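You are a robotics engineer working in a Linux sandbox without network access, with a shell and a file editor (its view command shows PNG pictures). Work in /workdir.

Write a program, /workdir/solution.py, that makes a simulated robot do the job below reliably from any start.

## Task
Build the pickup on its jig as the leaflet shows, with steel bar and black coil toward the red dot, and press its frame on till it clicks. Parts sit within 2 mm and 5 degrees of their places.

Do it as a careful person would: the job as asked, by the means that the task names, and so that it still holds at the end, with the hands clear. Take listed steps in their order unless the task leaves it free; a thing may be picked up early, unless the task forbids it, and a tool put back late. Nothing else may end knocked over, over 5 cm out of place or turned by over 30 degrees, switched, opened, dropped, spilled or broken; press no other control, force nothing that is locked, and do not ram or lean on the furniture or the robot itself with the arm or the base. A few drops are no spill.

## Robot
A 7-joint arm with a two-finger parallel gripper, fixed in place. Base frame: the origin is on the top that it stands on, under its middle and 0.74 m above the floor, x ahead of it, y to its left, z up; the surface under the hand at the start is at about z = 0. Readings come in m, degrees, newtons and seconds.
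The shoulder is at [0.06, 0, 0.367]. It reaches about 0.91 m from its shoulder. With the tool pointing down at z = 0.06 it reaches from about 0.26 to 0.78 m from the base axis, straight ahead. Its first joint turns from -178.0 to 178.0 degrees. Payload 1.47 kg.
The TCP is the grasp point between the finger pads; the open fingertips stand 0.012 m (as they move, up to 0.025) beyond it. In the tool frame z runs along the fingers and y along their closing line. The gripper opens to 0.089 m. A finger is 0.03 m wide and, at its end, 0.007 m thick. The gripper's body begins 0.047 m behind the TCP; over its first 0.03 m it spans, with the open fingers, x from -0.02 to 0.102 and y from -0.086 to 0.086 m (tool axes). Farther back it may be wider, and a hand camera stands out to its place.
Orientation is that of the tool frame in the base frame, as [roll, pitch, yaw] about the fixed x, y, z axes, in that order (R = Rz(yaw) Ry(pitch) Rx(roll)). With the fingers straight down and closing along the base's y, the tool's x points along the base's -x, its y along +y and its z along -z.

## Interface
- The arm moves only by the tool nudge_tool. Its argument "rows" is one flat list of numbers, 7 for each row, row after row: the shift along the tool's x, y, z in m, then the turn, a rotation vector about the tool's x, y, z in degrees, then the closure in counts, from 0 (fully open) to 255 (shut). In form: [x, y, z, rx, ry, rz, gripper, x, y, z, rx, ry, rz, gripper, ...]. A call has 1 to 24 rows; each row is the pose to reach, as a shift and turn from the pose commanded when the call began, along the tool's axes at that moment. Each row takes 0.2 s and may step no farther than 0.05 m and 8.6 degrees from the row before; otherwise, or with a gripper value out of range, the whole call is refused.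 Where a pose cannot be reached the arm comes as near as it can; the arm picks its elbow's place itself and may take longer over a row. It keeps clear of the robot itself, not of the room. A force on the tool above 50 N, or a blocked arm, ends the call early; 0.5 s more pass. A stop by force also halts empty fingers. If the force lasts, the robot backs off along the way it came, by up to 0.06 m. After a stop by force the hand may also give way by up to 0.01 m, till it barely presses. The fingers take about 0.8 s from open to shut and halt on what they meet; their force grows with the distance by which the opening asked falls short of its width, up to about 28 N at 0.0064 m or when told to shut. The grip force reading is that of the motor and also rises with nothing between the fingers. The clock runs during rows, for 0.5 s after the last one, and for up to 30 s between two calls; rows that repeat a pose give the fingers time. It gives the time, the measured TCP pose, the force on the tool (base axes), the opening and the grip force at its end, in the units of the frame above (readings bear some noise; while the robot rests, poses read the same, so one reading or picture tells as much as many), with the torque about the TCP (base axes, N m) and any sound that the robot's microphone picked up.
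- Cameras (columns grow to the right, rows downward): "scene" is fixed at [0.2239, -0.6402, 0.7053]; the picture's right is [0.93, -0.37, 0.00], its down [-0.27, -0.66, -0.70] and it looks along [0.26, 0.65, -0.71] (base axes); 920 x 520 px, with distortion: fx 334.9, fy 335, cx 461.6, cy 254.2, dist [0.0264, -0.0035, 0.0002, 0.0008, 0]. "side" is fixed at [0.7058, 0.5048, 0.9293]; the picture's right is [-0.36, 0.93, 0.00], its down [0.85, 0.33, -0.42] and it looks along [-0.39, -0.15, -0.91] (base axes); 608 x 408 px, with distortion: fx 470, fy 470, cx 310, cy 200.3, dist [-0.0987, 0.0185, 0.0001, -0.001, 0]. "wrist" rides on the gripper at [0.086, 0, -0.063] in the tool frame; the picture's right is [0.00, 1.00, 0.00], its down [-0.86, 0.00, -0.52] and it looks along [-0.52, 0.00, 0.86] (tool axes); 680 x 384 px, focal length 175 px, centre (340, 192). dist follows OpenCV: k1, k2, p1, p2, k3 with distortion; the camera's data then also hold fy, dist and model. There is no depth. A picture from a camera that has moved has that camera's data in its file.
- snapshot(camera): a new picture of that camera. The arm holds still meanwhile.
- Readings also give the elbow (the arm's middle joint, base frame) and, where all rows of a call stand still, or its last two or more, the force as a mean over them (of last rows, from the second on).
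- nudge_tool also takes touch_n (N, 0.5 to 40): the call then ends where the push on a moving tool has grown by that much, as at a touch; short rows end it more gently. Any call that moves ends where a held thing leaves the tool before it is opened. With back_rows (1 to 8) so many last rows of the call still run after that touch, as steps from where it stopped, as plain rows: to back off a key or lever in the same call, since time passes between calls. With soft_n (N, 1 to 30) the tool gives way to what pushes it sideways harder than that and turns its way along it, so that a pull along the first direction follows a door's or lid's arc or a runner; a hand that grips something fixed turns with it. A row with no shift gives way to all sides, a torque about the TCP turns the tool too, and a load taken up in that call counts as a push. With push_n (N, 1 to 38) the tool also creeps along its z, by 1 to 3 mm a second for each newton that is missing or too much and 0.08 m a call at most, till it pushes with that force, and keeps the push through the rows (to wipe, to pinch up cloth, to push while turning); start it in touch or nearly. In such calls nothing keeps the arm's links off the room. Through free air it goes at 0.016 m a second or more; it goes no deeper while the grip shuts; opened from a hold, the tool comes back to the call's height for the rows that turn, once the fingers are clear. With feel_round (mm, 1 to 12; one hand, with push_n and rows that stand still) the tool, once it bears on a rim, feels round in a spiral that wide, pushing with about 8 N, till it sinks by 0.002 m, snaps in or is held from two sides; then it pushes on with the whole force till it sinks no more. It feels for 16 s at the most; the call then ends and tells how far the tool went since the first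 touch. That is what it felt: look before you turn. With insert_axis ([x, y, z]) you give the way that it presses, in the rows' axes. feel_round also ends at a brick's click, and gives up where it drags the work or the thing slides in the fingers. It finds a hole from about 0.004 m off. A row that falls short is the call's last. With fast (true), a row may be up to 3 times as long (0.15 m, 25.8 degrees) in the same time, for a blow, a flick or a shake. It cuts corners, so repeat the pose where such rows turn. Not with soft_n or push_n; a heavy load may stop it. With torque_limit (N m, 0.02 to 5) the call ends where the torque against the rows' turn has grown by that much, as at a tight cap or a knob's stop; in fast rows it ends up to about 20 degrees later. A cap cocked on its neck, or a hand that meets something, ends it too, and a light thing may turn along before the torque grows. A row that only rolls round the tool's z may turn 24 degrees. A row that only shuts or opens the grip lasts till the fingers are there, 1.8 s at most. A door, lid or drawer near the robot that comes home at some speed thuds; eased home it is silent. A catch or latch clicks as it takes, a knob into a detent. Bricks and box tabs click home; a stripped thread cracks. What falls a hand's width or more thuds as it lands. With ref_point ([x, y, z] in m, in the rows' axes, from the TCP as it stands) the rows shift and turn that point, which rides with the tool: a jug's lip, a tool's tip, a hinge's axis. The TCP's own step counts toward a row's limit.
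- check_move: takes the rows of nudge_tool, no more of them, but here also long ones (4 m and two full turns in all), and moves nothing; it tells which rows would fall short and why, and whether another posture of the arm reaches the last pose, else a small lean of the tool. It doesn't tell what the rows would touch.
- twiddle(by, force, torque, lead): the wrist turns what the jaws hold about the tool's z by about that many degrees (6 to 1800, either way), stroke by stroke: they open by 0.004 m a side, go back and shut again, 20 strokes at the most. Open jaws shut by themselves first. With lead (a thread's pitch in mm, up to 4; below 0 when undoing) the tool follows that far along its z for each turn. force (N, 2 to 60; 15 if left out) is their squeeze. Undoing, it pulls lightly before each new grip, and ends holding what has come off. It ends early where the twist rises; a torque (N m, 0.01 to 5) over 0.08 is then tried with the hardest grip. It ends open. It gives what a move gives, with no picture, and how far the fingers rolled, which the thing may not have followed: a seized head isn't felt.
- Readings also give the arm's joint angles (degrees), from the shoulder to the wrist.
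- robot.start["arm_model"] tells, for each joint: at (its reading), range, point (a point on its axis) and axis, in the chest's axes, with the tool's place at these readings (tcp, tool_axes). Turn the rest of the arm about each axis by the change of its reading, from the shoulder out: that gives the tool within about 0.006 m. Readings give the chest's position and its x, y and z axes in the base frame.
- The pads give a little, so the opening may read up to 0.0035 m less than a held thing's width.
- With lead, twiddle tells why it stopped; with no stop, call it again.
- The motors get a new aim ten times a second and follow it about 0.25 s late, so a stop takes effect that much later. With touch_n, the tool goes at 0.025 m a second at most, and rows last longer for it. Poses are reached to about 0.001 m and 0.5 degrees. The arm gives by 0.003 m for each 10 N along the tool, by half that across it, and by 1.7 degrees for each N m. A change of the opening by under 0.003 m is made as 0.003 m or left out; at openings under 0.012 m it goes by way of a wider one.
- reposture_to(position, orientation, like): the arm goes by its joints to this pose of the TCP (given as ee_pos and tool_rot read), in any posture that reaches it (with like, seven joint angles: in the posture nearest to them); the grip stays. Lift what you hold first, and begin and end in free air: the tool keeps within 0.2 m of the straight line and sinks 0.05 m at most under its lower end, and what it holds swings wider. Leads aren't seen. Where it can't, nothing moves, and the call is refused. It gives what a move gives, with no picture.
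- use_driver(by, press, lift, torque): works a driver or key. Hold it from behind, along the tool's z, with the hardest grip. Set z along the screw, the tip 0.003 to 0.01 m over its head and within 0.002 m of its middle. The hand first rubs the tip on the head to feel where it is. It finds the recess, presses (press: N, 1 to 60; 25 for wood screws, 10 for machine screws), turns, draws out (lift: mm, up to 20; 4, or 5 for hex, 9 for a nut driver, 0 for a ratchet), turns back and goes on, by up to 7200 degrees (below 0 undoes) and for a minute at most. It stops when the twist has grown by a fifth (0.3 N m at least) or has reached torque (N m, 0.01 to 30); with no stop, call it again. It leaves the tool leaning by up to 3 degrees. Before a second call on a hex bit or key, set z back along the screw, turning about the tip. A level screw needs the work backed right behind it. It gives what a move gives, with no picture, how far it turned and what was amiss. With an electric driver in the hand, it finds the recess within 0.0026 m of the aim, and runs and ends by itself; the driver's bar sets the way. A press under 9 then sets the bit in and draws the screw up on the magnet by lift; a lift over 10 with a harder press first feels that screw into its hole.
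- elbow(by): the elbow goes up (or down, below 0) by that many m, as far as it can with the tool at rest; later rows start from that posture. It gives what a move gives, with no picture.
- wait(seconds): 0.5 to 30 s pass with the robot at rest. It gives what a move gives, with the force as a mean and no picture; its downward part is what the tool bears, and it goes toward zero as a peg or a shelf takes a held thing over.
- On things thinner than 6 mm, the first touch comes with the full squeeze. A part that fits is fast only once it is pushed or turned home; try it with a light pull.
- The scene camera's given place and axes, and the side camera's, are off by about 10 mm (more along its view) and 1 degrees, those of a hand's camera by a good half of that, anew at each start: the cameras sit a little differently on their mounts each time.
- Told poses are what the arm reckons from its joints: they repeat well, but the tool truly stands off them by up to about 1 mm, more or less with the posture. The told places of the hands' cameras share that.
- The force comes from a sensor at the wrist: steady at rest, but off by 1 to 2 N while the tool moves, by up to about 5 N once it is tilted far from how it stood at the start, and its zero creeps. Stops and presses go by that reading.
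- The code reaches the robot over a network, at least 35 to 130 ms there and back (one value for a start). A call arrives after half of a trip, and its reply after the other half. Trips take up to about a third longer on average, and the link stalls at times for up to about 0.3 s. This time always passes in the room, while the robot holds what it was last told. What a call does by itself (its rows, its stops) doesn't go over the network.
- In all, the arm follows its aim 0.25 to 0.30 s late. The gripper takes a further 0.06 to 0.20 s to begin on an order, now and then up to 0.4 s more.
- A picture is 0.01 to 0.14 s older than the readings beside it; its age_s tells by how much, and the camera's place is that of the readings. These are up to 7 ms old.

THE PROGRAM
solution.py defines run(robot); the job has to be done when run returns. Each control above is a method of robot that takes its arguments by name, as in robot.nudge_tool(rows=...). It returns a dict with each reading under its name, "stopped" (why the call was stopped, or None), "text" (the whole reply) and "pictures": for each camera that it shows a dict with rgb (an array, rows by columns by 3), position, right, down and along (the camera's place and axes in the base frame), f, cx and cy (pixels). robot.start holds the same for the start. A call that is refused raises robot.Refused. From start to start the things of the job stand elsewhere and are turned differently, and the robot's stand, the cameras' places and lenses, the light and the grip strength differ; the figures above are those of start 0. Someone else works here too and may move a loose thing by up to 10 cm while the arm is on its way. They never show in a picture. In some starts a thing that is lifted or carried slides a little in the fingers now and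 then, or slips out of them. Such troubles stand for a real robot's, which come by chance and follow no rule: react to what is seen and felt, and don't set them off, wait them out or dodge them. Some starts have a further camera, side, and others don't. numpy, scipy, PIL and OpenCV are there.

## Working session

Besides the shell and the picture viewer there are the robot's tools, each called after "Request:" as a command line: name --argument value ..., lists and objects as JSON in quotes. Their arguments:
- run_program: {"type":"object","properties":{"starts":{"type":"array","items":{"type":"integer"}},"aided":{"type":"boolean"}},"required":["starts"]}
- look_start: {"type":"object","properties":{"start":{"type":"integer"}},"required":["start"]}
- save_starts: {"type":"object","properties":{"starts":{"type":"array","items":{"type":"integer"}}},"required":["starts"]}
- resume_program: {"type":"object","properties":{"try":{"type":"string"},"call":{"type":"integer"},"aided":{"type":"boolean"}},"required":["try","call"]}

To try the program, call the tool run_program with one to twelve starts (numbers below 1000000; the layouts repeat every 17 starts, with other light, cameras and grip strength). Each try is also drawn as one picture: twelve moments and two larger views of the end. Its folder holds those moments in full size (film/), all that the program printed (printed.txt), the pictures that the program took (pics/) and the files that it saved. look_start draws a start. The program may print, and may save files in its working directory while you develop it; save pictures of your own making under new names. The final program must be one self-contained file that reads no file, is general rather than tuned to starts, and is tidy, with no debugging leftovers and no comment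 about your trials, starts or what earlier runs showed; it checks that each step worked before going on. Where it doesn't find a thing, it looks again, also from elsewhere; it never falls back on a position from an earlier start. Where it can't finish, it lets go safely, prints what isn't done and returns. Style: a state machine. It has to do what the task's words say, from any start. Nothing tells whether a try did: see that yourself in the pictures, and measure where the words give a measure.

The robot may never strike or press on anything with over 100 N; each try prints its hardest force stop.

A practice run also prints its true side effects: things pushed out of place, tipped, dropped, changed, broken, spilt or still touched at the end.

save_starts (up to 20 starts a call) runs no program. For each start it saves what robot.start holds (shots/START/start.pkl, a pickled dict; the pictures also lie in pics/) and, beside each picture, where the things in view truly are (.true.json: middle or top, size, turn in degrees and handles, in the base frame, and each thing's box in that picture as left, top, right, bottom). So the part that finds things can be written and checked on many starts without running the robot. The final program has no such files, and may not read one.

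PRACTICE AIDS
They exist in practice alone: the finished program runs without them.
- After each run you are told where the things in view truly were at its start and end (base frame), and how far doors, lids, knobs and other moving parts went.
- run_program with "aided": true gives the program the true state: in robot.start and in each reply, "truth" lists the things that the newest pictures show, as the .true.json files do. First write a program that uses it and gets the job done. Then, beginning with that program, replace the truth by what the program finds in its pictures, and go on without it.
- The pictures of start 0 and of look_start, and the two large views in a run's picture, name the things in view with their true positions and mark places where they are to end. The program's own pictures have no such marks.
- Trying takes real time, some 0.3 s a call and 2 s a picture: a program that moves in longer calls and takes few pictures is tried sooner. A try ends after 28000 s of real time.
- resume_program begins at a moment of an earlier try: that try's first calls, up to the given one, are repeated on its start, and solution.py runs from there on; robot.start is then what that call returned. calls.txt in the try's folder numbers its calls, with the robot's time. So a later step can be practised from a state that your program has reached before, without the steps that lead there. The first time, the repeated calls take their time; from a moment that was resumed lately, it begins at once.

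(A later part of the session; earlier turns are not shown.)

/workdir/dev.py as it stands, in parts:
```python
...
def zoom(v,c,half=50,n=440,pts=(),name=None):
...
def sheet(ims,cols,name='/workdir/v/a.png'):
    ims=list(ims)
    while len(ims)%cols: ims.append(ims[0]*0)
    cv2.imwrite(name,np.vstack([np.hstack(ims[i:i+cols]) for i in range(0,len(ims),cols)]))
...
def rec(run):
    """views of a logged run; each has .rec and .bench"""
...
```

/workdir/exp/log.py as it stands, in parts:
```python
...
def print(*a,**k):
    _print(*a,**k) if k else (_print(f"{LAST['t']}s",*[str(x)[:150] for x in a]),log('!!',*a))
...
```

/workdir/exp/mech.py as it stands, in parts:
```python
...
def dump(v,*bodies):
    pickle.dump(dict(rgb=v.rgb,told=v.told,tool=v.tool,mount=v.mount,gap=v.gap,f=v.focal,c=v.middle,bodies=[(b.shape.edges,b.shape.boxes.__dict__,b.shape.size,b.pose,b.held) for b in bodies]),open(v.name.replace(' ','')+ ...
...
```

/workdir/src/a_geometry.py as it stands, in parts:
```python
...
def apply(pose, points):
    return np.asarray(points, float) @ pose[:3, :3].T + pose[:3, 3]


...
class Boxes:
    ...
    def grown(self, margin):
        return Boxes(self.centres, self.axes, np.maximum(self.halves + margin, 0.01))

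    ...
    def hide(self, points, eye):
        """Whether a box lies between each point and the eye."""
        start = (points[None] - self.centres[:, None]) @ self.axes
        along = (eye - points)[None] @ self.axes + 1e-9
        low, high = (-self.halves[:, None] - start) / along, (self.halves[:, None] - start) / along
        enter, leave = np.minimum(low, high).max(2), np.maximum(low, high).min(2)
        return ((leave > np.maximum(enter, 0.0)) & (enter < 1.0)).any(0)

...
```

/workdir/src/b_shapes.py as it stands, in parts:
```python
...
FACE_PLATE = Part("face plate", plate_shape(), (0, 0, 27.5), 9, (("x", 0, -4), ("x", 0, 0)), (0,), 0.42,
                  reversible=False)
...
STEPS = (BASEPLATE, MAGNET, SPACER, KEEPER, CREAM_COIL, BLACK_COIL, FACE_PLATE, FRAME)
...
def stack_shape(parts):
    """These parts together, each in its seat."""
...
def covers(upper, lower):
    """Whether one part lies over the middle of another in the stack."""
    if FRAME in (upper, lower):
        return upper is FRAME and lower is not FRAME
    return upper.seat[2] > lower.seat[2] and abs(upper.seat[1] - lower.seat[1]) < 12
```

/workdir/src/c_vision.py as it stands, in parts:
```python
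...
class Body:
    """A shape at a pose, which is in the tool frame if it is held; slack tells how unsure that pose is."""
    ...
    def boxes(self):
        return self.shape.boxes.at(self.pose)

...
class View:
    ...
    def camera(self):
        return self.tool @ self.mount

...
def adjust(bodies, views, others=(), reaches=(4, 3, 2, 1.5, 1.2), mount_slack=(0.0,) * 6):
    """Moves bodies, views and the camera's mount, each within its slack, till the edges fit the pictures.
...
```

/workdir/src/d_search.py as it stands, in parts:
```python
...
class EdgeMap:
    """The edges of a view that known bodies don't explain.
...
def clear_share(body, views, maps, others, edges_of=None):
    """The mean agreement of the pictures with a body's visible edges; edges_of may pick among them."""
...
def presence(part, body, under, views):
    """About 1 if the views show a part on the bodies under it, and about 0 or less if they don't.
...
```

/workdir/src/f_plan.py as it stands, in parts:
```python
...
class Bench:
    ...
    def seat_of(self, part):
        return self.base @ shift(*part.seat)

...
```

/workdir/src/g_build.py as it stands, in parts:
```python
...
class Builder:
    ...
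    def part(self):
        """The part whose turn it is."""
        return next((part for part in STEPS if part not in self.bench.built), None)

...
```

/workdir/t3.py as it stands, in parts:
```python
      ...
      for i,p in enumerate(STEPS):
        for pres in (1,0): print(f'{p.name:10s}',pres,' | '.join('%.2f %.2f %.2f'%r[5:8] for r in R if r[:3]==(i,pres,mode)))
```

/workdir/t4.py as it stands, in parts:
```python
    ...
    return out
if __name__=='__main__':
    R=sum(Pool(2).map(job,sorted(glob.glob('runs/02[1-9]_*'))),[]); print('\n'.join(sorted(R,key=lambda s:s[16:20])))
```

Request:
run_program --starts '[35,37,39,40,42,43,44,45]'

```text
start 35: the program ran to its end; ended at 1452 s after 1028 calls; force stops 0; side effects: none; picture: runs/024_start35/film.png
truly, at the start (base frame, m): brass baseplate middle [0.262, -0.056, 0.014], turned -145.0 degrees; bar magnet middle [0.254, 0.126, 0.003], turned -100.0 degrees; steel keeper bar middle [0.31, 0.163, 0.003], turned -179.0 degrees; maple spacer middle [0.549, 0.181, 0.018], turned 130.0 degrees; black coil middle [0.59, 0.026, 0.007], turned 109.0 degrees; cream coil middle [0.366, -0.003, 0.006], turned 110.0 degrees; walnut face plate middle [0.52, 0.007, 0.018], turned 0.0 degrees; nickel pickup frame middle [0.191, 0.175, 0.028], turned -55.0 degrees; leaflet middle [0.3, 0.367, 0.133], turned -7.0 degrees; copper wire spool middle [0.74, 0.384, 0.052], turned 0.0 degrees
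truly, at the end (base frame, m): brass baseplate middle [0.35, 0.097, 0.039], turned -180.0 degrees; bar magnet middle [0.351, 0.097, 0.039], turned 0.0 degrees; steel keeper bar middle [0.351, 0.087, 0.039], turned 0.0 degrees; maple spacer middle [0.35, 0.106, 0.038], turned 0.0 degrees; black coil middle [0.351, 0.087, 0.049], turned 0.0 degrees; cream coil middle [0.351, 0.107, 0.047], turned 0.0 degrees; walnut face plate middle [0.351, 0.097, 0.054], turned -1.0 degrees; nickel pickup frame middle [0.45, -0.114, 0.012], turned 0.0 degrees
975.4s Setback in 'approach': the face plate isn't in its seat any more
1094.2s Setback in 'survey': the spacer isn't to be seen
1215.0s Setback in 'survey': the spacer isn't to be seen
1327.4s Setback in 'survey': the spacer isn't to be seen
1442.2s Setback in 'survey': the spacer isn't to be seen
1442.2s Not done: the spacer isn't in its seat; the cream coil isn't in its seat; the face plate isn't in its seat; the frame isn't in its seat; the frame has
views 174 real 919 cpu 93

start 37: the program ran to its end; ended at 1224 s after 908 calls; force stops 0; side effects: none; picture: runs/024_start37/film.png
truly, at the start (base frame, m): brass baseplate middle [0.466, -0.089, 0.014], turned 49.0 degrees; bar magnet middle [0.538, -0.009, 0.003], turned 174.0 degrees; steel keeper bar middle [0.433, 0.223, 0.003], turned 154.0 degrees; maple spacer middle [0.675, -0.044, 0.003], turned -89.0 degrees; black coil middle [0.698, 0.05, 0.007], turned 139.0 degrees; cream coil middle [0.585, 0.243, 0.006], turned -19.0 degrees; walnut face plate middle [0.62, 0.007, 0.018], turned 0.0 degrees; nickel pickup frame middle [0.323, -0.078, 0.012], turned -122.0 degrees
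truly, at the end (base frame, m): brass baseplate middle [0.45, 0.098, 0.039], turned 0.0 degrees; bar magnet middle [0.451, 0.097, 0.039], turned -180.0 degrees; steel keeper bar middle [0.451, 0.088, 0.039], turned -180.0 degrees; maple spacer middle [0.451, 0.107, 0.038], turned 0.0 degrees; black coil middle [0.45, 0.088, 0.049], turned 0.0 degrees; cream coil middle [0.451, 0.108, 0.047], turned 0.0 degrees; walnut face plate middle [0.45, 0.098, 0.054], turned 0.0 degrees; nickel pickup frame middle [0.474, -0.038, 0.012], turned 180.0 degrees
734.3s Setback in 'approach': the face plate isn't in its seat any more
851.5s Setback in 'survey': the spacer isn't to be seen
969.7s Setback in 'survey': the spacer isn't to be seen
1091.4s Setback in 'survey': the spacer isn't to be seen
1213.2s Setback in 'survey': the spacer isn't to be seen
1213.2s Not done: the spacer isn't in its seat; the cream coil isn't in its seat; the face plate isn't in its seat; the frame isn't in its seat; the frame has
views 161 real 824 cpu 93

start 39: the program ran to its end; ended at 1316 s after 958 calls; force stops 0; side effects: none; picture: runs/024_start39/film.png
truly, at the start (base frame, m): brass baseplate middle [0.229, -0.092, 0.02], turned 112.0 degrees; bar magnet middle [0.299, -0.008, 0.015], turned -50.0 degrees; steel keeper bar middle [0.437, -0.226, 0.009], turned 13.0 degrees; maple spacer middle [0.574, -0.133, 0.003], turned 151.0 degrees; black coil middle [0.267, -0.244, 0.007], turned -80.0 degrees; cream coil middle [0.183, -0.213, 0.006], turned 117.0 degrees; walnut face plate middle [0.408, -0.327, 0.018], turned -45.0 degrees; nickel pickup frame middle [0.4, -0.006, 0.012], turned -23.0 degrees; leaflet middle [0.602, 0.049, 0.133], turned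 -46.0 degrees; copper wire spool middle [0.25, 0.363, 0.22], turned -45.0 degrees; copper wire spool middle [0.263, 0.334, 0.052], turned -45.0 degrees
truly, at the end (base frame, m): brass baseplate middle [0.351, -0.144, 0.039], turned 135.0 degrees; bar magnet middle [0.351, -0.144, 0.039], turned 135.0 degrees; steel keeper bar middle [0.345, -0.151, 0.039], turned 135.0 degrees; maple spacer middle [0.359, -0.138, 0.038], turned -45.0 degrees; black coil middle [0.345, -0.151, 0.049], turned -45.0 degrees; cream coil middle [0.358, -0.138, 0.047], turned -45.0 degrees; walnut face plate middle [0.351, -0.145, 0.054], turned -45.0 degrees; nickel pickup frame middle [0.256, -0.346, 0.012], turned -45.0 degrees
845.7s Setback in 'approach': the face plate isn't in its seat any more
963.1s Setback in 'survey': the spacer isn't to be seen
1076.6s Setback in 'survey': the spacer isn't to be seen
1188.6s Setback in 'survey': the spacer isn't to be seen
1304.7s Setback in 'survey': the spacer isn't to be seen
1304.7s Not done: the spacer isn't in its seat; the cream coil isn't in its seat; the face plate isn't in its seat; the frame isn't in its seat; the frame has
views 167 real 877 cpu 94

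start 40: the program ran to its end; ended at 1083 s after 849 calls; force stops 0; side effects: none; picture: runs/024_start40/film.png
truly, at the start (base frame, m): brass baseplate middle [0.273, 0.105, 0.02], turned -170.0 degrees; bar magnet middle [0.531, 0.163, 0.014], turned 17.0 degrees; steel keeper bar middle [0.545, 0.237, 0.019], turned 74.0 degrees; maple spacer middle [0.463, 0.278, 0.003], turned -118.0 degrees; black coil middle [0.658, 0.231, 0.007], turned 161.0 degrees; cream coil middle [0.382, 0.289, 0.006], turned 72.0 degrees; walnut face plate middle [0.57, 0.107, 0.018], turned 0.0 degrees; nickel pickup frame middle [0.462, 0.044, 0.012], turned 95.0 degrees
truly, at the end (base frame, m): brass baseplate middle [0.4, 0.198, 0.039], turned -180.0 degrees; bar magnet middle [0.401, 0.198, 0.039], turned 1.0 degrees; steel keeper bar middle [0.401, 0.188, 0.039], turned -180.0 degrees; maple spacer middle [0.401, 0.207, 0.038], turned 180.0 degrees; black coil middle [0.401, 0.188, 0.049], turned 0.0 degrees; cream coil middle [0.401, 0.207, 0.047], turned 0.0 degrees; walnut face plate middle [0.401, 0.198, 0.054], turned 0.0 degrees; nickel pickup frame middle [0.4, 0.198, 0.046], turned 0.0 degrees; leaflet middle [0.457, 0.455, 0.133], turned 4.0 degrees
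1021.0s Setback in 'press': stopped in row 3: the held thing left the tool; the commanded pose is now the measured one
1080.7s The pickup is built and its frame has clicked.
views 114 real 781 cpu 28

start 42: the program ran to its end; ended at 1311 s after 1020 calls; force stops 0; side effects: none; picture: runs/024_start42/film.png
truly, at the start (base frame, m): brass baseplate middle [0.324, -0.07, 0.014], turned 53.0 degrees; bar magnet middle [0.342, 0.066, 0.003], turned -167.0 degrees; steel keeper bar middle [0.393, 0.24, 0.003], turned 12.0 degrees; maple spacer middle [0.487, 0.164, 0.017], turned 165.0 degrees; black coil middle [0.601, 0.01, 0.007], turned 144.0 degrees; cream coil middle [0.264, 0.269, 0.006], turned 10.0 degrees; walnut face plate middle [0.52, 0.057, 0.018], turned 0.0 degrees; nickel pickup frame middle [0.446, 0.021, 0.012], turned -77.0 degrees
truly, at the end (base frame, m): brass baseplate middle [0.35, 0.147, 0.039], turned 0.0 degrees; bar magnet middle [0.351, 0.147, 0.039], turned -180.0 degrees; steel keeper bar middle [0.351, 0.138, 0.039], turned 0.0 degrees; maple spacer middle [0.351, 0.157, 0.038], turned 1.0 degrees; black coil middle [0.351, 0.137, 0.049], turned 0.0 degrees; cream coil middle [0.351, 0.157, 0.047], turned 1.0 degrees; walnut face plate middle [0.351, 0.147, 0.054], turned 0.0 degrees; nickel pickup frame middle [0.476, -0.063, 0.012], turned 0.0 degrees
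294.1s Setback in 'approach': stopped in row 9: the held thing left the tool; the commanded pose is now the measured one
400.0s Setback in 'approach': stopped in row 12: the held thing left the tool; the commanded pose is now the measured one
1071.0s Setback in 'approach': the face plate isn't in its seat any more
1184.7s Setback in 'survey': the spacer isn't to be seen
1299.2s Setback in 'survey': the spacer isn't to be seen
1299.2s Not done: the spacer isn't in its seat; the cream coil isn't in its seat; the face plate isn't in its seat; the frame isn't in its seat; the frame has
views 166 real 851 cpu 77

start 43: the program ran to its end; ended at 1246 s after 884 calls; force stops 0; side effects: none; picture: runs/024_start43/film.png
truly, at the start (base frame, m): brass baseplate middle [0.262, 0.071, 0.017], turned 167.0 degrees; bar magnet middle [0.362, -0.041, 0.003], turned 159.0 degrees; steel keeper bar middle [0.261, 0.189, 0.003], turned -120.0 degrees; maple spacer middle [0.429, 0.249, 0.003], turned -110.0 degrees; black coil middle [0.344, 0.262, 0.007], turned 61.0 degrees; cream coil middle [0.346, 0.062, 0.006], turned 106.0 degrees; walnut face plate middle [0.52, 0.057, 0.018], turned 0.0 degrees; nickel pickup frame middle [0.46, -0.008, 0.012], turned -24.0 degrees; leaflet middle [0.367, 0.437, 0.133], turned 6.0 degrees; copper wire spool middle [0.74, 0.434, 0.052], turned 0.0 degrees
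truly, at the end (base frame, m): brass baseplate middle [0.35, 0.148, 0.039], turned 0.0 degrees; bar magnet middle [0.35, 0.148, 0.039], turned -180.0 degrees; steel keeper bar middle [0.35, 0.138, 0.039], turned 180.0 degrees; maple spacer middle [0.351, 0.157, 0.038], turned 0.0 degrees; black coil middle [0.351, 0.138, 0.049], turned 0.0 degrees; cream coil middle [0.351, 0.157, 0.047], turned 0.0 degrees; walnut face plate middle [0.351, 0.148, 0.054], turned 0.0 degrees; nickel pickup frame middle [0.475, -0.062, 0.012], turned 0.0 degrees
406.7s Setback in 'inspect': stopped in row 3: the arm was blocked (arm near the robot's body); the commanded pose is now the measured one
872.1s Setback in 'approach': the face plate isn't in its seat any more
996.7s Setback in 'survey': the spacer isn't to be seen
1115.2s Setback in 'survey': the spacer isn't to be seen
1233.5s Setback in 'survey': the spacer isn't to be seen
1233.5s Not done: the spacer isn't in its seat; the cream coil isn't in its seat; the face plate isn't in its seat; the frame isn't in its seat; the frame has
views 157 real 844 cpu 81

start 44: the program ran to its end; ended at 1405 s after 1005 calls; force stops 0; side effects: none; picture: runs/024_start44/film.png
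truly, at the start (base frame, m): brass baseplate middle [0.254, 0.359, 0.018], turned 119.0 degrees; bar magnet middle [0.582, 0.526, 0.006], turned -17.0 degrees; steel keeper bar middle [0.352, 0.392, 0.003], turned -114.0 degrees; maple spacer middle [0.322, 0.602, 0.003], turned 147.0 degrees; black coil middle [0.27, 0.571, 0.007], turned -106.0 degrees; cream coil middle [0.243, 0.484, 0.006], turned -101.0 degrees; walnut face plate middle [0.504, 0.514, 0.018], turned 45.0 degrees; nickel pickup frame middle [0.407, 0.29, 0.012], turned 84.0 degrees; leaflet middle [0.113, 0.649, 0.133], turned 53.0 degrees; copper wire spool middle [-0.187, 0.356, 0.22], turned 45.0 degrees
truly, at the end (base frame, m): brass baseplate middle [0.321, 0.458, 0.039], turned 45.0 degrees; bar magnet middle [0.321, 0.458, 0.039], turned 45.0 degrees; steel keeper bar middle [0.327, 0.451, 0.039], turned -135.0 degrees; maple spacer middle [0.314, 0.464, 0.038], turned -135.0 degrees; black coil middle [0.328, 0.451, 0.049], turned 45.0 degrees; cream coil middle [0.314, 0.465, 0.047], turned 45.0 degrees; walnut face plate middle [0.321, 0.458, 0.054], turned 45.0 degrees; nickel pickup frame middle [0.398, 0.344, 0.012], turned 45.0 degrees
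928.2s Setback in 'approach': the face plate isn't in its seat any more
1041.4s Setback in 'survey': the spacer isn't to be seen
1157.4s Setback in 'survey': the spacer isn't to be seen
1275.4s Setback in 'survey': the spacer isn't to be seen
1394.1s Setback in 'survey': the spacer isn't to be seen
1394.1s Not done: the spacer isn't in its seat; the cream coil isn't in its seat; the face plate isn't in its seat; the frame isn't in its seat; the frame has
views 173 real 893 cpu 94

start 45: the program ran to its end; ended at 777 s after 612 calls; force stops 0; side effects: none; picture: runs/024_start45/film.png
truly, at the start (base frame, m): brass baseplate middle [0.408, -0.11, 0.014], turned 163.0 degrees; bar magnet middle [0.585, -0.106, 0.003], turned 130.0 degrees; steel keeper bar middle [0.32, 0.21, 0.003], turned 161.0 degrees; maple spacer middle [0.705, -0.085, 0.003], turned -138.0 degrees; black coil middle [0.47, 0.137, 0.007], turned 83.0 degrees; cream coil middle [0.272, -0.137, 0.006], turned 63.0 degrees; walnut face plate middle [0.62, -0.043, 0.018], turned 0.0 degrees; nickel pickup frame middle [0.383, 0.129, 0.012], turned -167.0 degrees; copper wire spool middle [0.02, 0.334, 0.22], turned 0.0 degrees; leaflet middle [0.484, 0.355, 0.133], turned 2.0 degrees; copper wire spool middle [0.05, 0.322, 0.052], turned 0.0 degrees
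truly, at the end (base frame, m): brass baseplate middle [0.45, 0.048, 0.039], turned 180.0 degrees; bar magnet middle [0.451, 0.048, 0.039], turned -180.0 degrees; steel keeper bar middle [0.451, 0.038, 0.039], turned -180.0 degrees; maple spacer middle [0.451, 0.057, 0.038], turned 0.0 degrees; black coil middle [0.451, 0.038, 0.049], turned 0.0 degrees; cream coil middle [0.451, 0.057, 0.047], turned 0.0 degrees; walnut face plate middle [0.451, 0.048, 0.054], turned -1.0 degrees; nickel pickup frame middle [0.45, 0.048, 0.046], turned 180.0 degrees; leaflet middle [0.484, 0.355, 0.133], turned 2.0 degrees
775.2s The pickup is built and its frame has clicked.
views 84 real 543 cpu 22
```

```bash
cd /workdir && for s in 35 37 39 40 42 43 44 45; do echo == $s; awk '/check face plate/{f=1} f' runs/024_start$s/log.txt | grep -E "presence|seated|!!|\] " | cut -c1-110 | head -13; done
```

```text
== 35
[841.7s c614 v83] check face plate q [-72  27  78 157 -60  31 -28]
   presence face plate 1.23
   seated? face plate True [-0.   0.  -0.5  0.1 -0.1 -0.3]
[846.6s c620 v85] inspect frame q [-93  25  86 162 -60  30 -31]
[877.7s c638 v88] take frame q [  82    4  -32  168   14    9 -163]
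[907.1s c659 v89] relay frame q [ 49  10  -4 173 -19  -3  30]
   stop stopped in row 10: the force on the tool changed by as much  [449.5 -93.8  19.8] [-0.3  0.2  0.8]
[923.3s c667 v89] inspect frame q [   0   24  -11  142   17   15 -116]
[941.4s c680 v92] take frame q [ 45  35 -56 139  58  34 102]
[970.1s c701 v93] approach frame q [ 13  27 -24 139  34  19 -41]
   presence face plate 0.06
   presence black coil 0.76
   presence cream coil -0.03
== 37
[682.7s c545 v74] check face plate q [ 23  15  -8 143   6  22 -80]
   presence face plate 1.47
   seated? face plate True [-0.4 -0.1 -0.4 -1.3 -0.1  0. ]
[687.4s c551 v76] inspect frame q [ 18  12 -11 147   6  21 -79]
[704.2s c563 v79] take frame q [  8   5 -16 166   8   9 103]
[730.7s c583 v80] approach frame q [   5   13  -11  164   39    4 -103]
   presence face plate 0.2
   presence black coil 0.57
   presence cream coil 0.43
   presence spacer -0.02
!! Setback in 'approach': the face plate isn't in its seat any more
[734.3s c586 v81] recover spacer q [ 55  10 -36 153  17  20   4]
   stop stopped in row 11: the force on the tool changed by as much  [475.1 -39.3  36.9] [ 0.3 -0.3  0.5]
== 39
[794.5s c589 v80] check face plate q [ 18   6 -41 158  13  18 -81]
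   presence face plate 1.6
   seated? face plate True [-0.1 -0.2 -0.1  0.7 -0.4  0. ]
[798.2s c594 v82] inspect frame q [ 13   2 -48 162   6  16 -81]
[817.2s c607 v85] take frame q [ 54  20 -48 151  46  21  24]
[841.5s c628 v86] approach frame q [ 40  23 -32 151  50  15 -15]
   presence face plate 0.08
   presence black coil 0.54
   presence cream coil 0.43
   presence spacer 0.05
!! Setback in 'approach': the face plate isn't in its seat any more
[845.7s c632 v87] recover spacer q [ 41  -9 -72 168 -29  17  42]
   stop stopped in row 11: the force on the tool changed by as much  [ 256.5 -345.8   36.7] [ 0.1 -0.1  1.8]
== 40
[898.8s c697 v92] check face plate q [  6  15  22 144 -14  23 -49]
   presence face plate 1.4
   seated? face plate True [ 0.5  0.7  0.  -0.7 -0.6 -0.3]
[903.6s c703 v94] inspect frame q [  0   9  21 152  -9  19 -51]
[919.5s c715 v97] take frame q [ 25  20 -13 140  13  20 100]
[950.0s c738 v98] approach frame q [ -9  24  12 141 -18  16 -75]
   presence face plate 0.56
[955.8s c742 v99] insert frame q [ 20   8  13 154  -6  19  39]
   in hand 0.99 [0.2 0.3 0.2] [-0.4  0.5  0.1] base [ 0.7  0.9 -0.6]
   stop stopped in row 19: the force on the tool changed by as much  [400.7 198.   71.4] [-0.1 -0.3  1.1]
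   insert [-0.1  0.   2. ] [-0.1 -0.3  1.1]
[994.1s c775 v100] check frame q [ 19  14  10 146  -8  19  37]
   presence frame 1.38
== 42
[1024.3s c812 v119] check face plate q [ 74   6 -43 159  14  17 -73]
   presence face plate 1.55
   seated? face plate True [ 0.1 -0.2 -0.4  0.1 -0.4  0.2]
[1029.0s c818 v121] inspect frame q [ 69  -1 -53 165  -2  15 -61]
[1044.0s c830 v124] take frame q [ 77  40 -62 141  66  39  41]
[1066.7s c850 v125] approach frame q [ 67  42 -56 139  70  36  31]
   presence face plate 0.37
   presence black coil 0.98
   presence cream coil 0.05
   presence spacer 0.01
!! Setback in 'approach': the face plate isn't in its seat any more
[1071.0s c853 v126] recover spacer q [135  15 -91 165  45  22   0]
   stop stopped in row 11: the force on the tool changed by as much  [475.5 -62.6  36.8] [0.8 0.3 1.1]
== 43
[825.9s c609 v90] check face plate q [ 19   5   8 159  -1  16 -62]
   presence face plate 1.1
   seated? face plate True [ 0.6  0.6 -0.3  0.1 -0.2  0.2]
[831.0s c615 v92] inspect frame q [ 14   0   3 165   0  15 -62]
[849.8s c628 v95] take frame q [ 15  20 -14 141  14  20 -11]
[867.0s c641 v96] approach frame q [ 18  24 -15 142  24  16   5]
   presence face plate 0.37
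   presence black coil 0.57
   presence cream coil 0.17
   presence spacer 0.05
!! Setback in 'approach': the face plate isn't in its seat any more
[872.1s c645 v97] recover spacer q [ 43  -3 -12 168  -2  15  34]
   stop stopped in row 12: the force on the tool changed by as much  [476.2 -61.9  36.7] [0.7 0.2 0.2]
== 44
[869.8s c642 v86] check face plate q [ 60  31   0 116   0  33 -74]
   presence face plate 1.39
   seated? face plate True [ 0.2  0.3 -0.4  0.2  0.8 -0.6]
[874.8s c648 v88] inspect frame q [ 53  30   1 117  -1  34 -86]
[893.5s c660 v91] take frame q [ 84  33 -42 131  44  31 108]
[923.7s c681 v92] approach frame q [ 50  29  -9 131  12  21 -53]
   presence face plate 0.18
   presence black coil 0.87
   presence cream coil 0.07
   presence spacer 0.01
!! Setback in 'approach': the face plate isn't in its seat any more
[928.2s c685 v93] recover spacer q [ 78  24 -15 128  12  29   7]
   stop stopped in row 12: the force on the tool changed by as much  [398.4 344.6  36. ] [-0.6 -0.4  0.5]
== 45
[686.6s c537 v74] check face plate q [-21  15  25 145 -15  22 -73]
   presence face plate 1.15
   seated? face plate True [-0.3  0.3 -0.2 -2.  -0.8  0. ]
[691.6s c543 v76] inspect frame q [-26  13  22 147 -12  22 -73]
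[709.9s c556 v79] take frame q [ -4  14  21 152 -20  15  35]
[734.6s c575 v80] approach frame q [-12  23  24 149 -45  14 -48]
   presence face plate 0.94
[739.3s c579 v81] insert frame q [-37  17  32 144 -24  23 -73]
   in hand 1.34 [-0.1  0.4  4.7] [-0.8 -0.1 -0.1] base [ 0.3  0.9 -0.2]
   stop stopped in row 19: the force on the tool changed by as much  [450.9  45.8  70.2] [-0.4 -0.5  1. ]
   insert [ 0.6 -0.3  2.2] [-0.4 -0.5  1. ]
[770.3s c605 v82] check frame q [-31  17  34 144 -23  24 -66]
   presence frame 1.13
```

```bash
cd /workdir && export OMP_NUM_THREADS=1 && cat > t5.py <<'E'
from dev import *
ims=[]
for s in (35,37,39,43):
    A=rec(f'024_start{s}')
    ap=[k for k,v in enumerate(A) if v.rec['state']=='approach']
    k=ap[-1]
    for j in (ap[-2],k-7,k,k+2,k+3,k+4):
        v=A[j]; b=v.bench
        ims.append(zoom(v,b.seat_of(FACE_PLATE)[:3,3],52,310))
sheet(ims,6)
E
python3 t5.py
```

```text
(no output)
```

View /workdir/v/a.png

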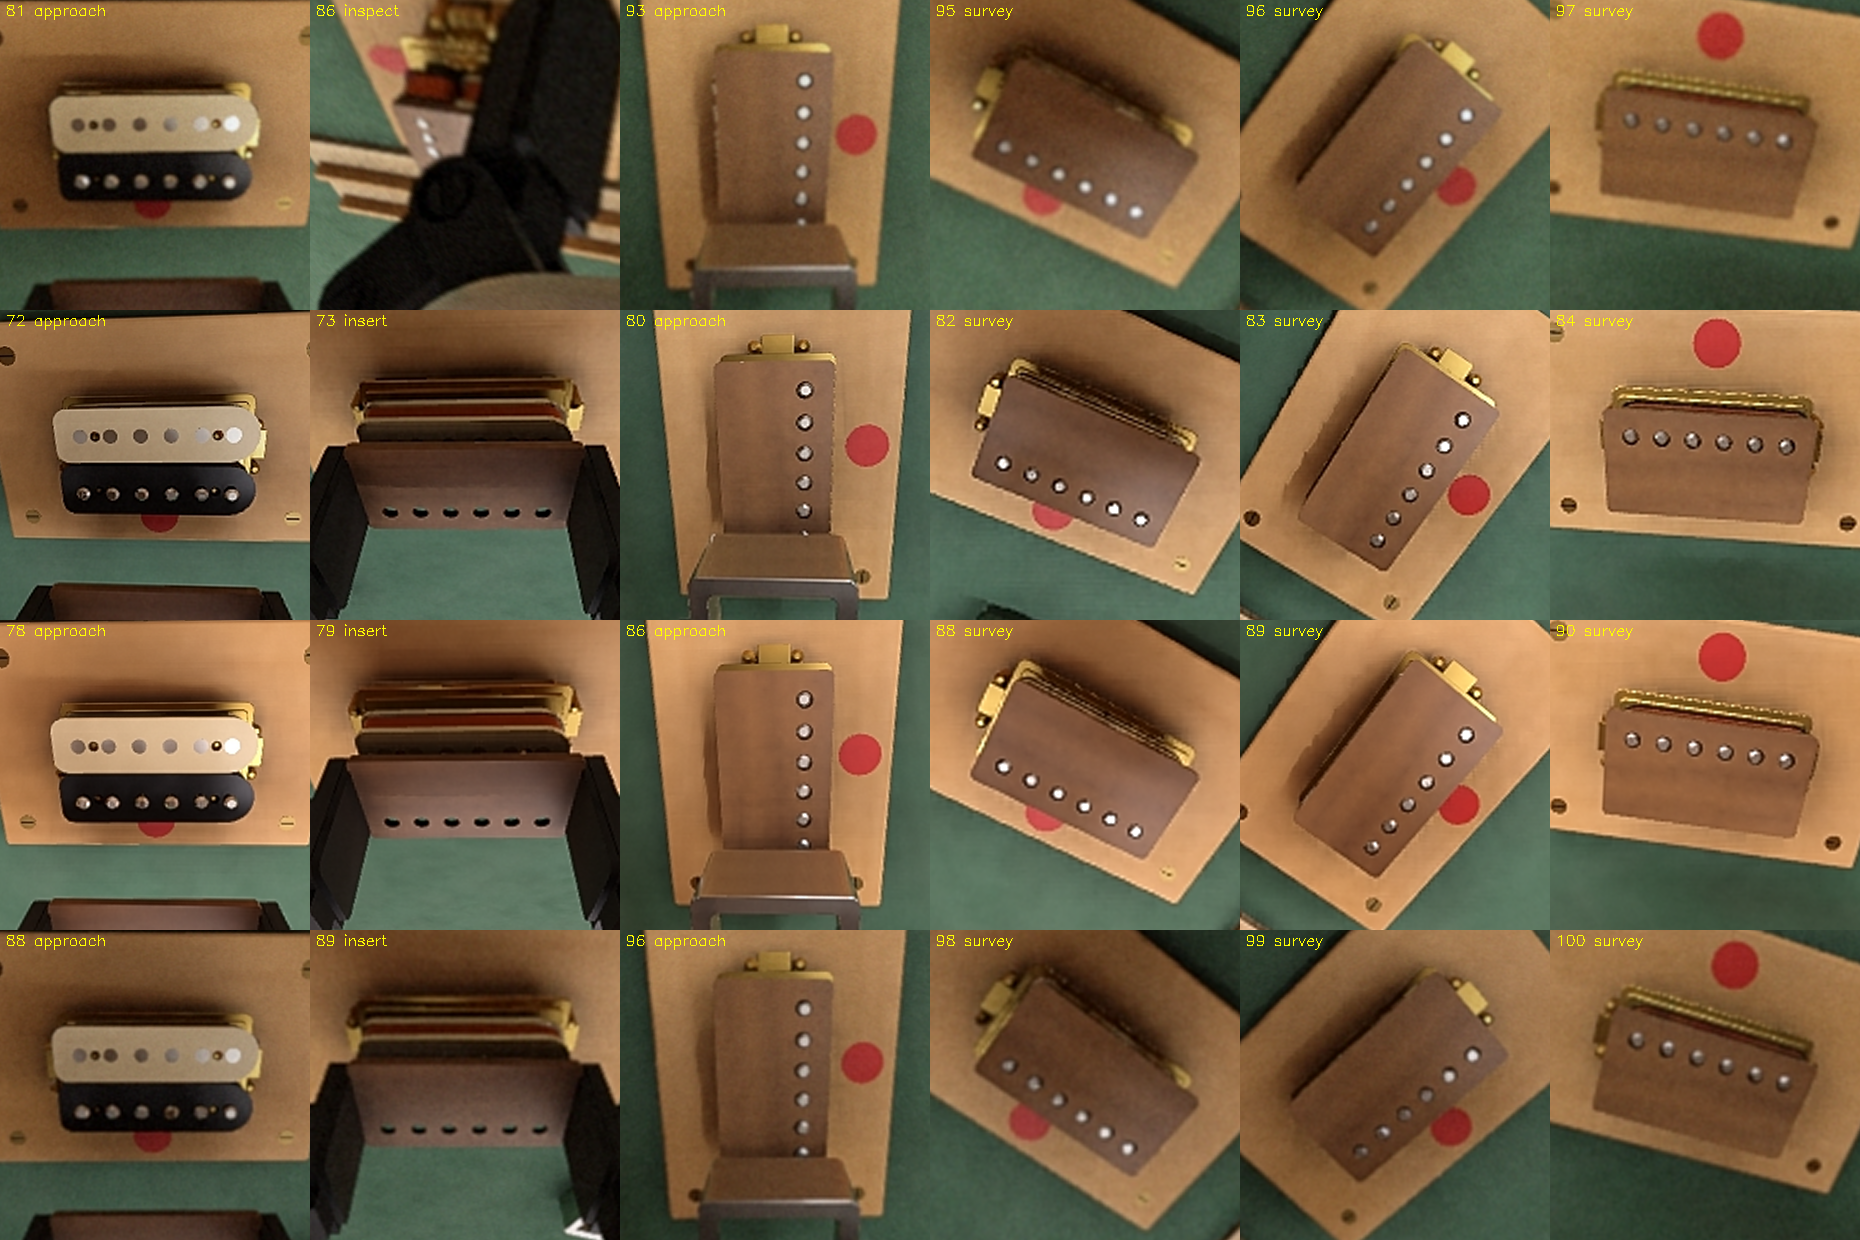

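```bash
cd /workdir && export OMP_NUM_THREADS=1 && cat > t6.py <<'E'
from dev import *
from multiprocessing import Pool
cv2.setNumThreads(1)
def terms(b,built,part,views,held=None):
    parts=tuple(p for p in built if p is not part)
    under=[b.jig,*([Body(stack_shape(parts),b.base)] if parts else [])]
    body=Body(part.shape,b.seat_of(part),(1,1,1,2,1,1))
    adjust([body,b.jig],views,under[1:],reaches=(3,2,1.5,1.2))
    own=clear_share(body,views,[EdgeMap(v,under) for v in views],under)/part.clarity
    cover,base=body.boxes.grown(-1),under[-1]
    hid=clear_share(base,views,[EdgeMap(v) for v in views],under,lambda e,v:e[cover.hide(apply(base.pose,e[:,0]),v.camera[:3,3])])
    return own,hid,presence(part,body,under,views)
def job(r):
    A=rec(r); out=[]; top=[]
    for k,v in enumerate(A):
        b=v.bench
        if not b: continue
        if len(b.built)>len(top): top=list(b.built)
        if v.rec['state']=='approach': V=[v]; m='a'
        elif v.rec['state']=='survey' and A[k-1].rec['state']!='survey': V=A[k+1:k+4]; m='s'
        else: continue
        for p in top:
            if not any(covers(u,p) for u in top): out.append((STEPS.index(p),1,m,r,k,*terms(b,top,p,V)))
        if len(top)<8: out.append((len(top),0,m,r,k,*terms(b,top,STEPS[len(top)],V)))
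    return out
if __name__=='__main__':
    R=sum(Pool(2).map(job,sorted(glob.glob('runs/02[3-9]_*')+glob.glob('runs/0[3-9]?_*'))),[])
    pickle.dump(R,open('v/t6.pkl','wb'))
    for m in 'as':
      for i,p in enumerate(STEPS):
        for pres in (1,0):
            X=np.array([r[5:] for r in R if r[:3]==(i,pres,m)])
            if len(X): print(m,f'{p.name:10s}',pres,f'n={len(X):2d} own',np.percentile(X[:,0],[0,50,100]),'hid',np.percentile(X[:,1],[0,50,100]),'pres',np.percentile(X[:,2],[0,10,50,90,100]))
E
python3 t6.py
```

```text
a baseplate  1 n=12 own [0.91 1.01 1.15] hid [0.01 0.05 0.14] pres [0.79 0.81 0.91 0.99 1.1 ]
a magnet     1 n=38 own [0.21 0.76 1.45] hid [-0.02  0.    0.08] pres [0.71 0.8  0.85 0.85 0.85]
a magnet     0 n=12 own [0.   0.08 0.19] hid [0. 0. 0.] pres [-1. -1. -1. -1. -1.]
a spacer     1 n=26 own [1.05 1.37 1.67] hid [-0.06  0.    0.03] pres [1.05 1.21 1.38 1.56 1.67]
a spacer     0 n=12 own [0.08 0.15 0.24] hid [0.08 0.19 0.35] pres [-0.59 -0.44 -0.21 -0.07 -0.03]
a steel bar  1 n=22 own [0.46 0.99 1.56] hid [-0.03  0.    0.01] pres [0.46 0.61 0.99 1.43 1.56]
a steel bar  0 n=13 own [0.01 0.08 0.2 ] hid [0.   0.   0.35] pres [-0.63 -0.5   0.05  0.15  0.2 ]
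a cream coil 1 n=18 own [1.31 1.6  1.95] hid [-0.05 -0.    0.14] pres [1.28 1.41 1.58 1.75 1.78]
a cream coil 0 n=13 own [-0.03  0.1   0.45] hid [0.23 0.4  0.45] pres [-0.88 -0.86 -0.62 -0.38 -0.35]
a black coil 1 n= 9 own [1.8  2.07 2.47] hid [-0.    0.02  0.1 ] pres [1.76 1.8  2.   2.19 2.42]
a black coil 0 n= 9 own [-0.03  0.09  0.82] hid [0.28 0.36 0.5 ] pres [-1.02 -0.79 -0.58  0.25  0.25]
a face plate 1 n= 9 own [0.06 0.37 0.97] hid [-0.01 -0.    0.01] pres [0.06 0.08 0.37 0.8  0.94]
a face plate 0 n= 9 own [0.02 0.13 0.29] hid [0.13 0.4  0.53] pres [-1.05 -0.93 -0.6  -0.43 -0.23]
a frame      0 n= 9 own [-0.    0.05  0.4 ] hid [0.24 0.32 0.48] pres [-0.81 -0.78 -0.46 -0.28 -0.2 ]
s magnet     1 n= 9 own [0.25 0.82 1.28] hid [0.   0.03 0.22] pres [0.95 0.95 0.95 0.95 0.95]
s spacer     1 n= 7 own [0.66 1.24 1.3 ] hid [0. 0. 0.] pres [0.66 0.98 1.24 1.29 1.3 ]
s spacer     0 n= 2 own [0.1  0.11 0.11] hid [0. 0. 0.] pres [0.1  0.1  0.11 0.11 0.11]
s steel bar  1 n= 6 own [0.38 1.08 1.28] hid [-0.03  0.11  0.14] pres [0.22 0.47 0.8  1.26 1.28]
s steel bar  0 n= 2 own [0.08 0.09 0.09] hid [0.   0.21 0.41] pres [-0.74 -0.65 -0.33  0.    0.08]
s cream coil 1 n= 1 own [1.78 1.78 1.78] hid [0.02 0.02 0.02] pres [1.74 1.74 1.74 1.74 1.74]
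s cream coil 0 n= 5 own [0.02 0.05 0.12] hid [0.36 0.41 0.43] pres [-0.8  -0.8  -0.78 -0.65 -0.59]
s black coil 0 n= 1 own [0.31 0.31 0.31] hid [0.39 0.39 0.39] pres [-0.48 -0.48 -0.48 -0.48 -0.48]
s face plate 1 n= 6 own [0.91 1.17 1.34] hid [0.   0.01 0.01] pres [0.88 0.97 1.16 1.29 1.34]
s frame      1 n= 1 own [1.45 1.45 1.45] hid [0.14 0.14 0.14] pres [1.17 1.17 1.17 1.17 1.17]
s frame      0 n= 6 own [0.02 0.03 0.05] hid [0.3  0.38 0.41] pres [-0.78 -0.76 -0.73 -0.65 -0.59]
```

```bash
cd /workdir && awk '/insert frame/{f=1} f' runs/024_start40/log.txt | cut -c1-150; echo; grep -B12 -A8 "blocked" runs/024_start43/log.txt | cut -c1-190 | head -40
```

```text
[955.8s c742 v99] insert frame q [ 20   8  13 154  -6  19  39]
   in hand 0.99 [0.2 0.3 0.2] [-0.4  0.5  0.1] base [ 0.7  0.9 -0.6]
   stop stopped in row 19: the force on the tool changed by as much  [400.7 198.   71.4] [-0.1 -0.3  1.1]
   insert [-0.1  0.   2. ] [-0.1 -0.3  1.1]
     bear 47.2 41.9 [-0.3 -0.5  3.4]
     bear 47.1 41.9 [-1.8 -1.1  8.4]
     bear 47.1 41.9 [-1.1 -1.8 10.6]
     bear 46.7 41.9 [-3.2 -1.5 14.9]
     bear 46.6 41.9 [-2.3 -2.7 17. ]
     bear 46.3 41.9 [-3.6 -1.6 18.9]
     bear 46.3 41.9 [-3.3 -2.  20.8]
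     bear 46.1 41.9 [-4.1 -2.6 25.4]
     bear 46.0 41.9 [-3.3 -2.4 26.9]
     bear 45.4 41.9 [-3.4 -0.9 27.9]
     bear 44.2 41.9 [-1.8 -0.4 27.7]
     bear 42.8 41.9 [-2.1 -0.3 28.1]
     bear 41.3 41.9 [-0.1 -1.5 28.2]
[994.1s c775 v100] check frame q [ 19  14  10 146  -8  19  37]
   presence frame 1.38
   seated? frame True [-0.  -0.2  1.2  0.4  0.1 -0.1]
[997.8s c780 v102] press  q [ 22   9  12 155  -6  17  39]
   stop stopped in row 9: the force on the tool changed by as much a [401.4 198.   83.7] [ 0.3 -0.2  1.5]
     bear 59.0 36.0 [-0.1 -0.4  3.5]
     bear 58.7 36.0 [-1.9 -1.3  8.9]
     bear 58.6 36.5 [-1.5 -1.4 10.8]
     bear 58.2 36.5 [-2.2 -1.9 13.2]
   heard snap
     bear 56.9 37.1 [ 0.1 -1.   9.9]
   stop stopped in row 3: the held thing left the tool; the commande [401.5 196.9 101.8] [ 0.3 -0.3  0.8]
!! Setback in 'press': stopped in row 3: the held thing left the tool; the commanded pose is now the measured one
[1021.0s c799 v102] recover  q [ 16  14  13 144  -8  22  17]
[1024.7s c802 v102] survey  q [ 15   9  15 145  -5  27  14]
   presence frame 1.17
   found
[1080.7s c848 v114] press  q [  56   32  -49  115   32   48 -102]
[1080.7s c848 v114] finish  q [  56   32  -49  115   32   48 -102]
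!! The pickup is built and its frame has clicked.

[342.9s c243 v38] take spacer q [ 30  24   3 132  -3  23  36]
   share [91]
   gap 57.9 [ 0.1 -0.2  0.5]
[368.3s c264 v39] approach spacer q [ 33  31   0 130   1  19  52]
   presence magnet 0.85
[374.6s c268 v40] insert spacer q [ -2   7  21 161 -11  13 -60]
   in hand 1.23 [-0.2  0.3  0.1] [-2.2  0.2 -0.1] base [-0.3  0.5  0.1]
   insert [ 0.5 -0.  -0.1] [-1.  -0.6  3.7]
[391.0s c280 v41] check spacer q [  0   9  27 157  -9  14 -55]
   presence spacer 1.21
   seated? spacer True [ 0.5 -0.2 -0.9  0.1 -0.2  0.4]
[396.2s c286 v43] inspect steel bar q [ -9   8  24 160 -13  13 -73]
   stop stopped in row 3: the arm was blocked (arm near the robot's  [249.1 209.2 105. ] [-0.3 -0.1 -0.1]
!! Setback in 'inspect': stopped in row 3: the arm was blocked (arm near the robot's body); the commanded pose is now the measured one
[406.7s c292 v44] recover steel bar q [-27  -9  82 166  30  18  82]
[409.1s c294 v44] survey steel bar q [-11 -19  68 165  39  28  75]
   presence spacer 1.24
   presence magnet 0.95
   presence steel bar 0.08
   found steel bar:[-89, 42, 0, 3, 0, 59] cream coil:[-4, -85, 0, -2, 1, 106] black coil:[-6, 115, -1, 2, 0, 61] face plate:[170, -90, 16, -1, 0, 0] frame:[110, -155, 1, 1, 0, 156]
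[469.5s c341 v56] inspect steel bar q [ 26  14 -21 130   8  38 -92]
   examine 0.54 [-89.6  42.5  -0.2   5.3  -0.1  59.6]
```

```bash
cd /workdir && sed -n 286,294p runs/024_start43/calls.txt | cut -c1-200; cat > solution.py <<'E'
import numpy as np
def run(robot):
    r=robot.start
    def show(tag,r): print(tag,r['t'],np.round(r['joint angles']),r['ee_pos'],r['elbow'],r.get('stopped'))
    show('start',r)
    for by in (0.05,0.3,0.3):
        try:
            r=robot.elbow(by=by); show(by,r); print(r['text'][:200].replace('\n',' | '))
        except robot.Refused as e: print('refused',e)
E
```

```text
286 396.3 s snapshot
287 398.4 s nudge_tool
288 399.5 s wait
289 400.6 s wait
290 400.7 s snapshot
291 405.5 s nudge_tool
292 406.7 s nudge_tool
293 407.8 s wait
294 409.1 s nudge_tool
```

Request:
resume_program --try "024_start43" --call 292

```text
start 43: the program ran to its end; ended at 410 s after 3 calls; force stops 0; side effects: none; picture: runs/025_start43/film.png
truly, at the start (base frame, m): brass baseplate middle [0.262, 0.071, 0.017], turned 167.0 degrees; bar magnet middle [0.362, -0.041, 0.003], turned 159.0 degrees; steel keeper bar middle [0.261, 0.189, 0.003], turned -120.0 degrees; maple spacer middle [0.429, 0.249, 0.003], turned -110.0 degrees; black coil middle [0.344, 0.262, 0.007], turned 61.0 degrees; cream coil middle [0.346, 0.062, 0.006], turned 106.0 degrees; walnut face plate middle [0.52, 0.057, 0.018], turned 0.0 degrees; nickel pickup frame middle [0.46, -0.008, 0.012], turned -24.0 degrees; leaflet middle [0.367, 0.437, 0.133], turned 6.0 degrees; copper wire spool middle [0.74, 0.434, 0.052], turned 0.0 degrees
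truly, at the end (base frame, m): brass baseplate middle [0.35, 0.148, 0.039], turned 0.0 degrees; bar magnet middle [0.35, 0.148, 0.039], turned -180.0 degrees; steel keeper bar middle [0.261, 0.189, 0.003], turned -120.0 degrees; maple spacer middle [0.35, 0.157, 0.039], turned 0.0 degrees; black coil middle [0.344, 0.262, 0.007], turned 61.0 degrees; cream coil middle [0.346, 0.062, 0.006], turned 106.0 degrees; walnut face plate middle [0.52, 0.057, 0.018], turned 0.0 degrees; nickel pickup frame middle [0.46, -0.008, 0.012], turned -24.0 degrees; leaflet middle [0.367, 0.437, 0.133], turned 6.0 degrees; copper wire spool middle [-0.05, 0.422, 0.052], turned 0.0 degrees; copper wire spool middle [-0.08, 0.434, 0.22], turned 0.0 degrees
start 406.7 [-27.  -9.  82. 166.  30.  18.  82.] [0.2488, 0.2095, 0.1049] [0.0491, 0.064, 0.6581] stopped in row 3: the arm was blocked (arm near the robot's body); the commanded pose is now the measured one
0.05 407.7 [-27.  -9.  82. 166.  30.  18.  82.] [0.2488, 0.2094, 0.1049] [0.0491, 0.064, 0.6581] None
t: 407.7 | ee_pos: [0.2488, 0.2094, 0.1049] | tool_rot: [179.8, 0.0, -54.9] | contact_force: [-0.2, 0.0, 0.0] | wrist_torque: [0.01, -0.03, -0.01] | finger_gap: 0.0888 | gripper_force: 0.0 | joint angles: [-26.7, -
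0.3 408.6 [-27.  -9.  82. 166.  30.  18.  82.] [0.2488, 0.2094, 0.1049] [0.0491, 0.064, 0.6581] None
t: 408.6 | ee_pos: [0.2488, 0.2094, 0.1049] | tool_rot: [179.8, 0.0, -54.9] | contact_force: [-0.1, -0.1, -0.2] | wrist_torque: [0.02, 0.0, -0.02] | finger_gap: 0.0888 | gripper_force: 0.0 | joint angles: [-26.7, -
0.3 409.6 [-27.  -9.  82. 166.  30.  18.  82.] [0.2488, 0.2093, 0.1049] [0.0491, 0.064, 0.6581] None
t: 409.6 | ee_pos: [0.2488, 0.2093, 0.1049] | tool_rot: [179.8, 0.0, -54.9] | contact_force: [-0.2, 0.0, -0.2] | wrist_torque: [0.0, -0.02, -0.02] | finger_gap: 0.0888 | gripper_force: 0.0 | joint angles: [-26.7, -
```

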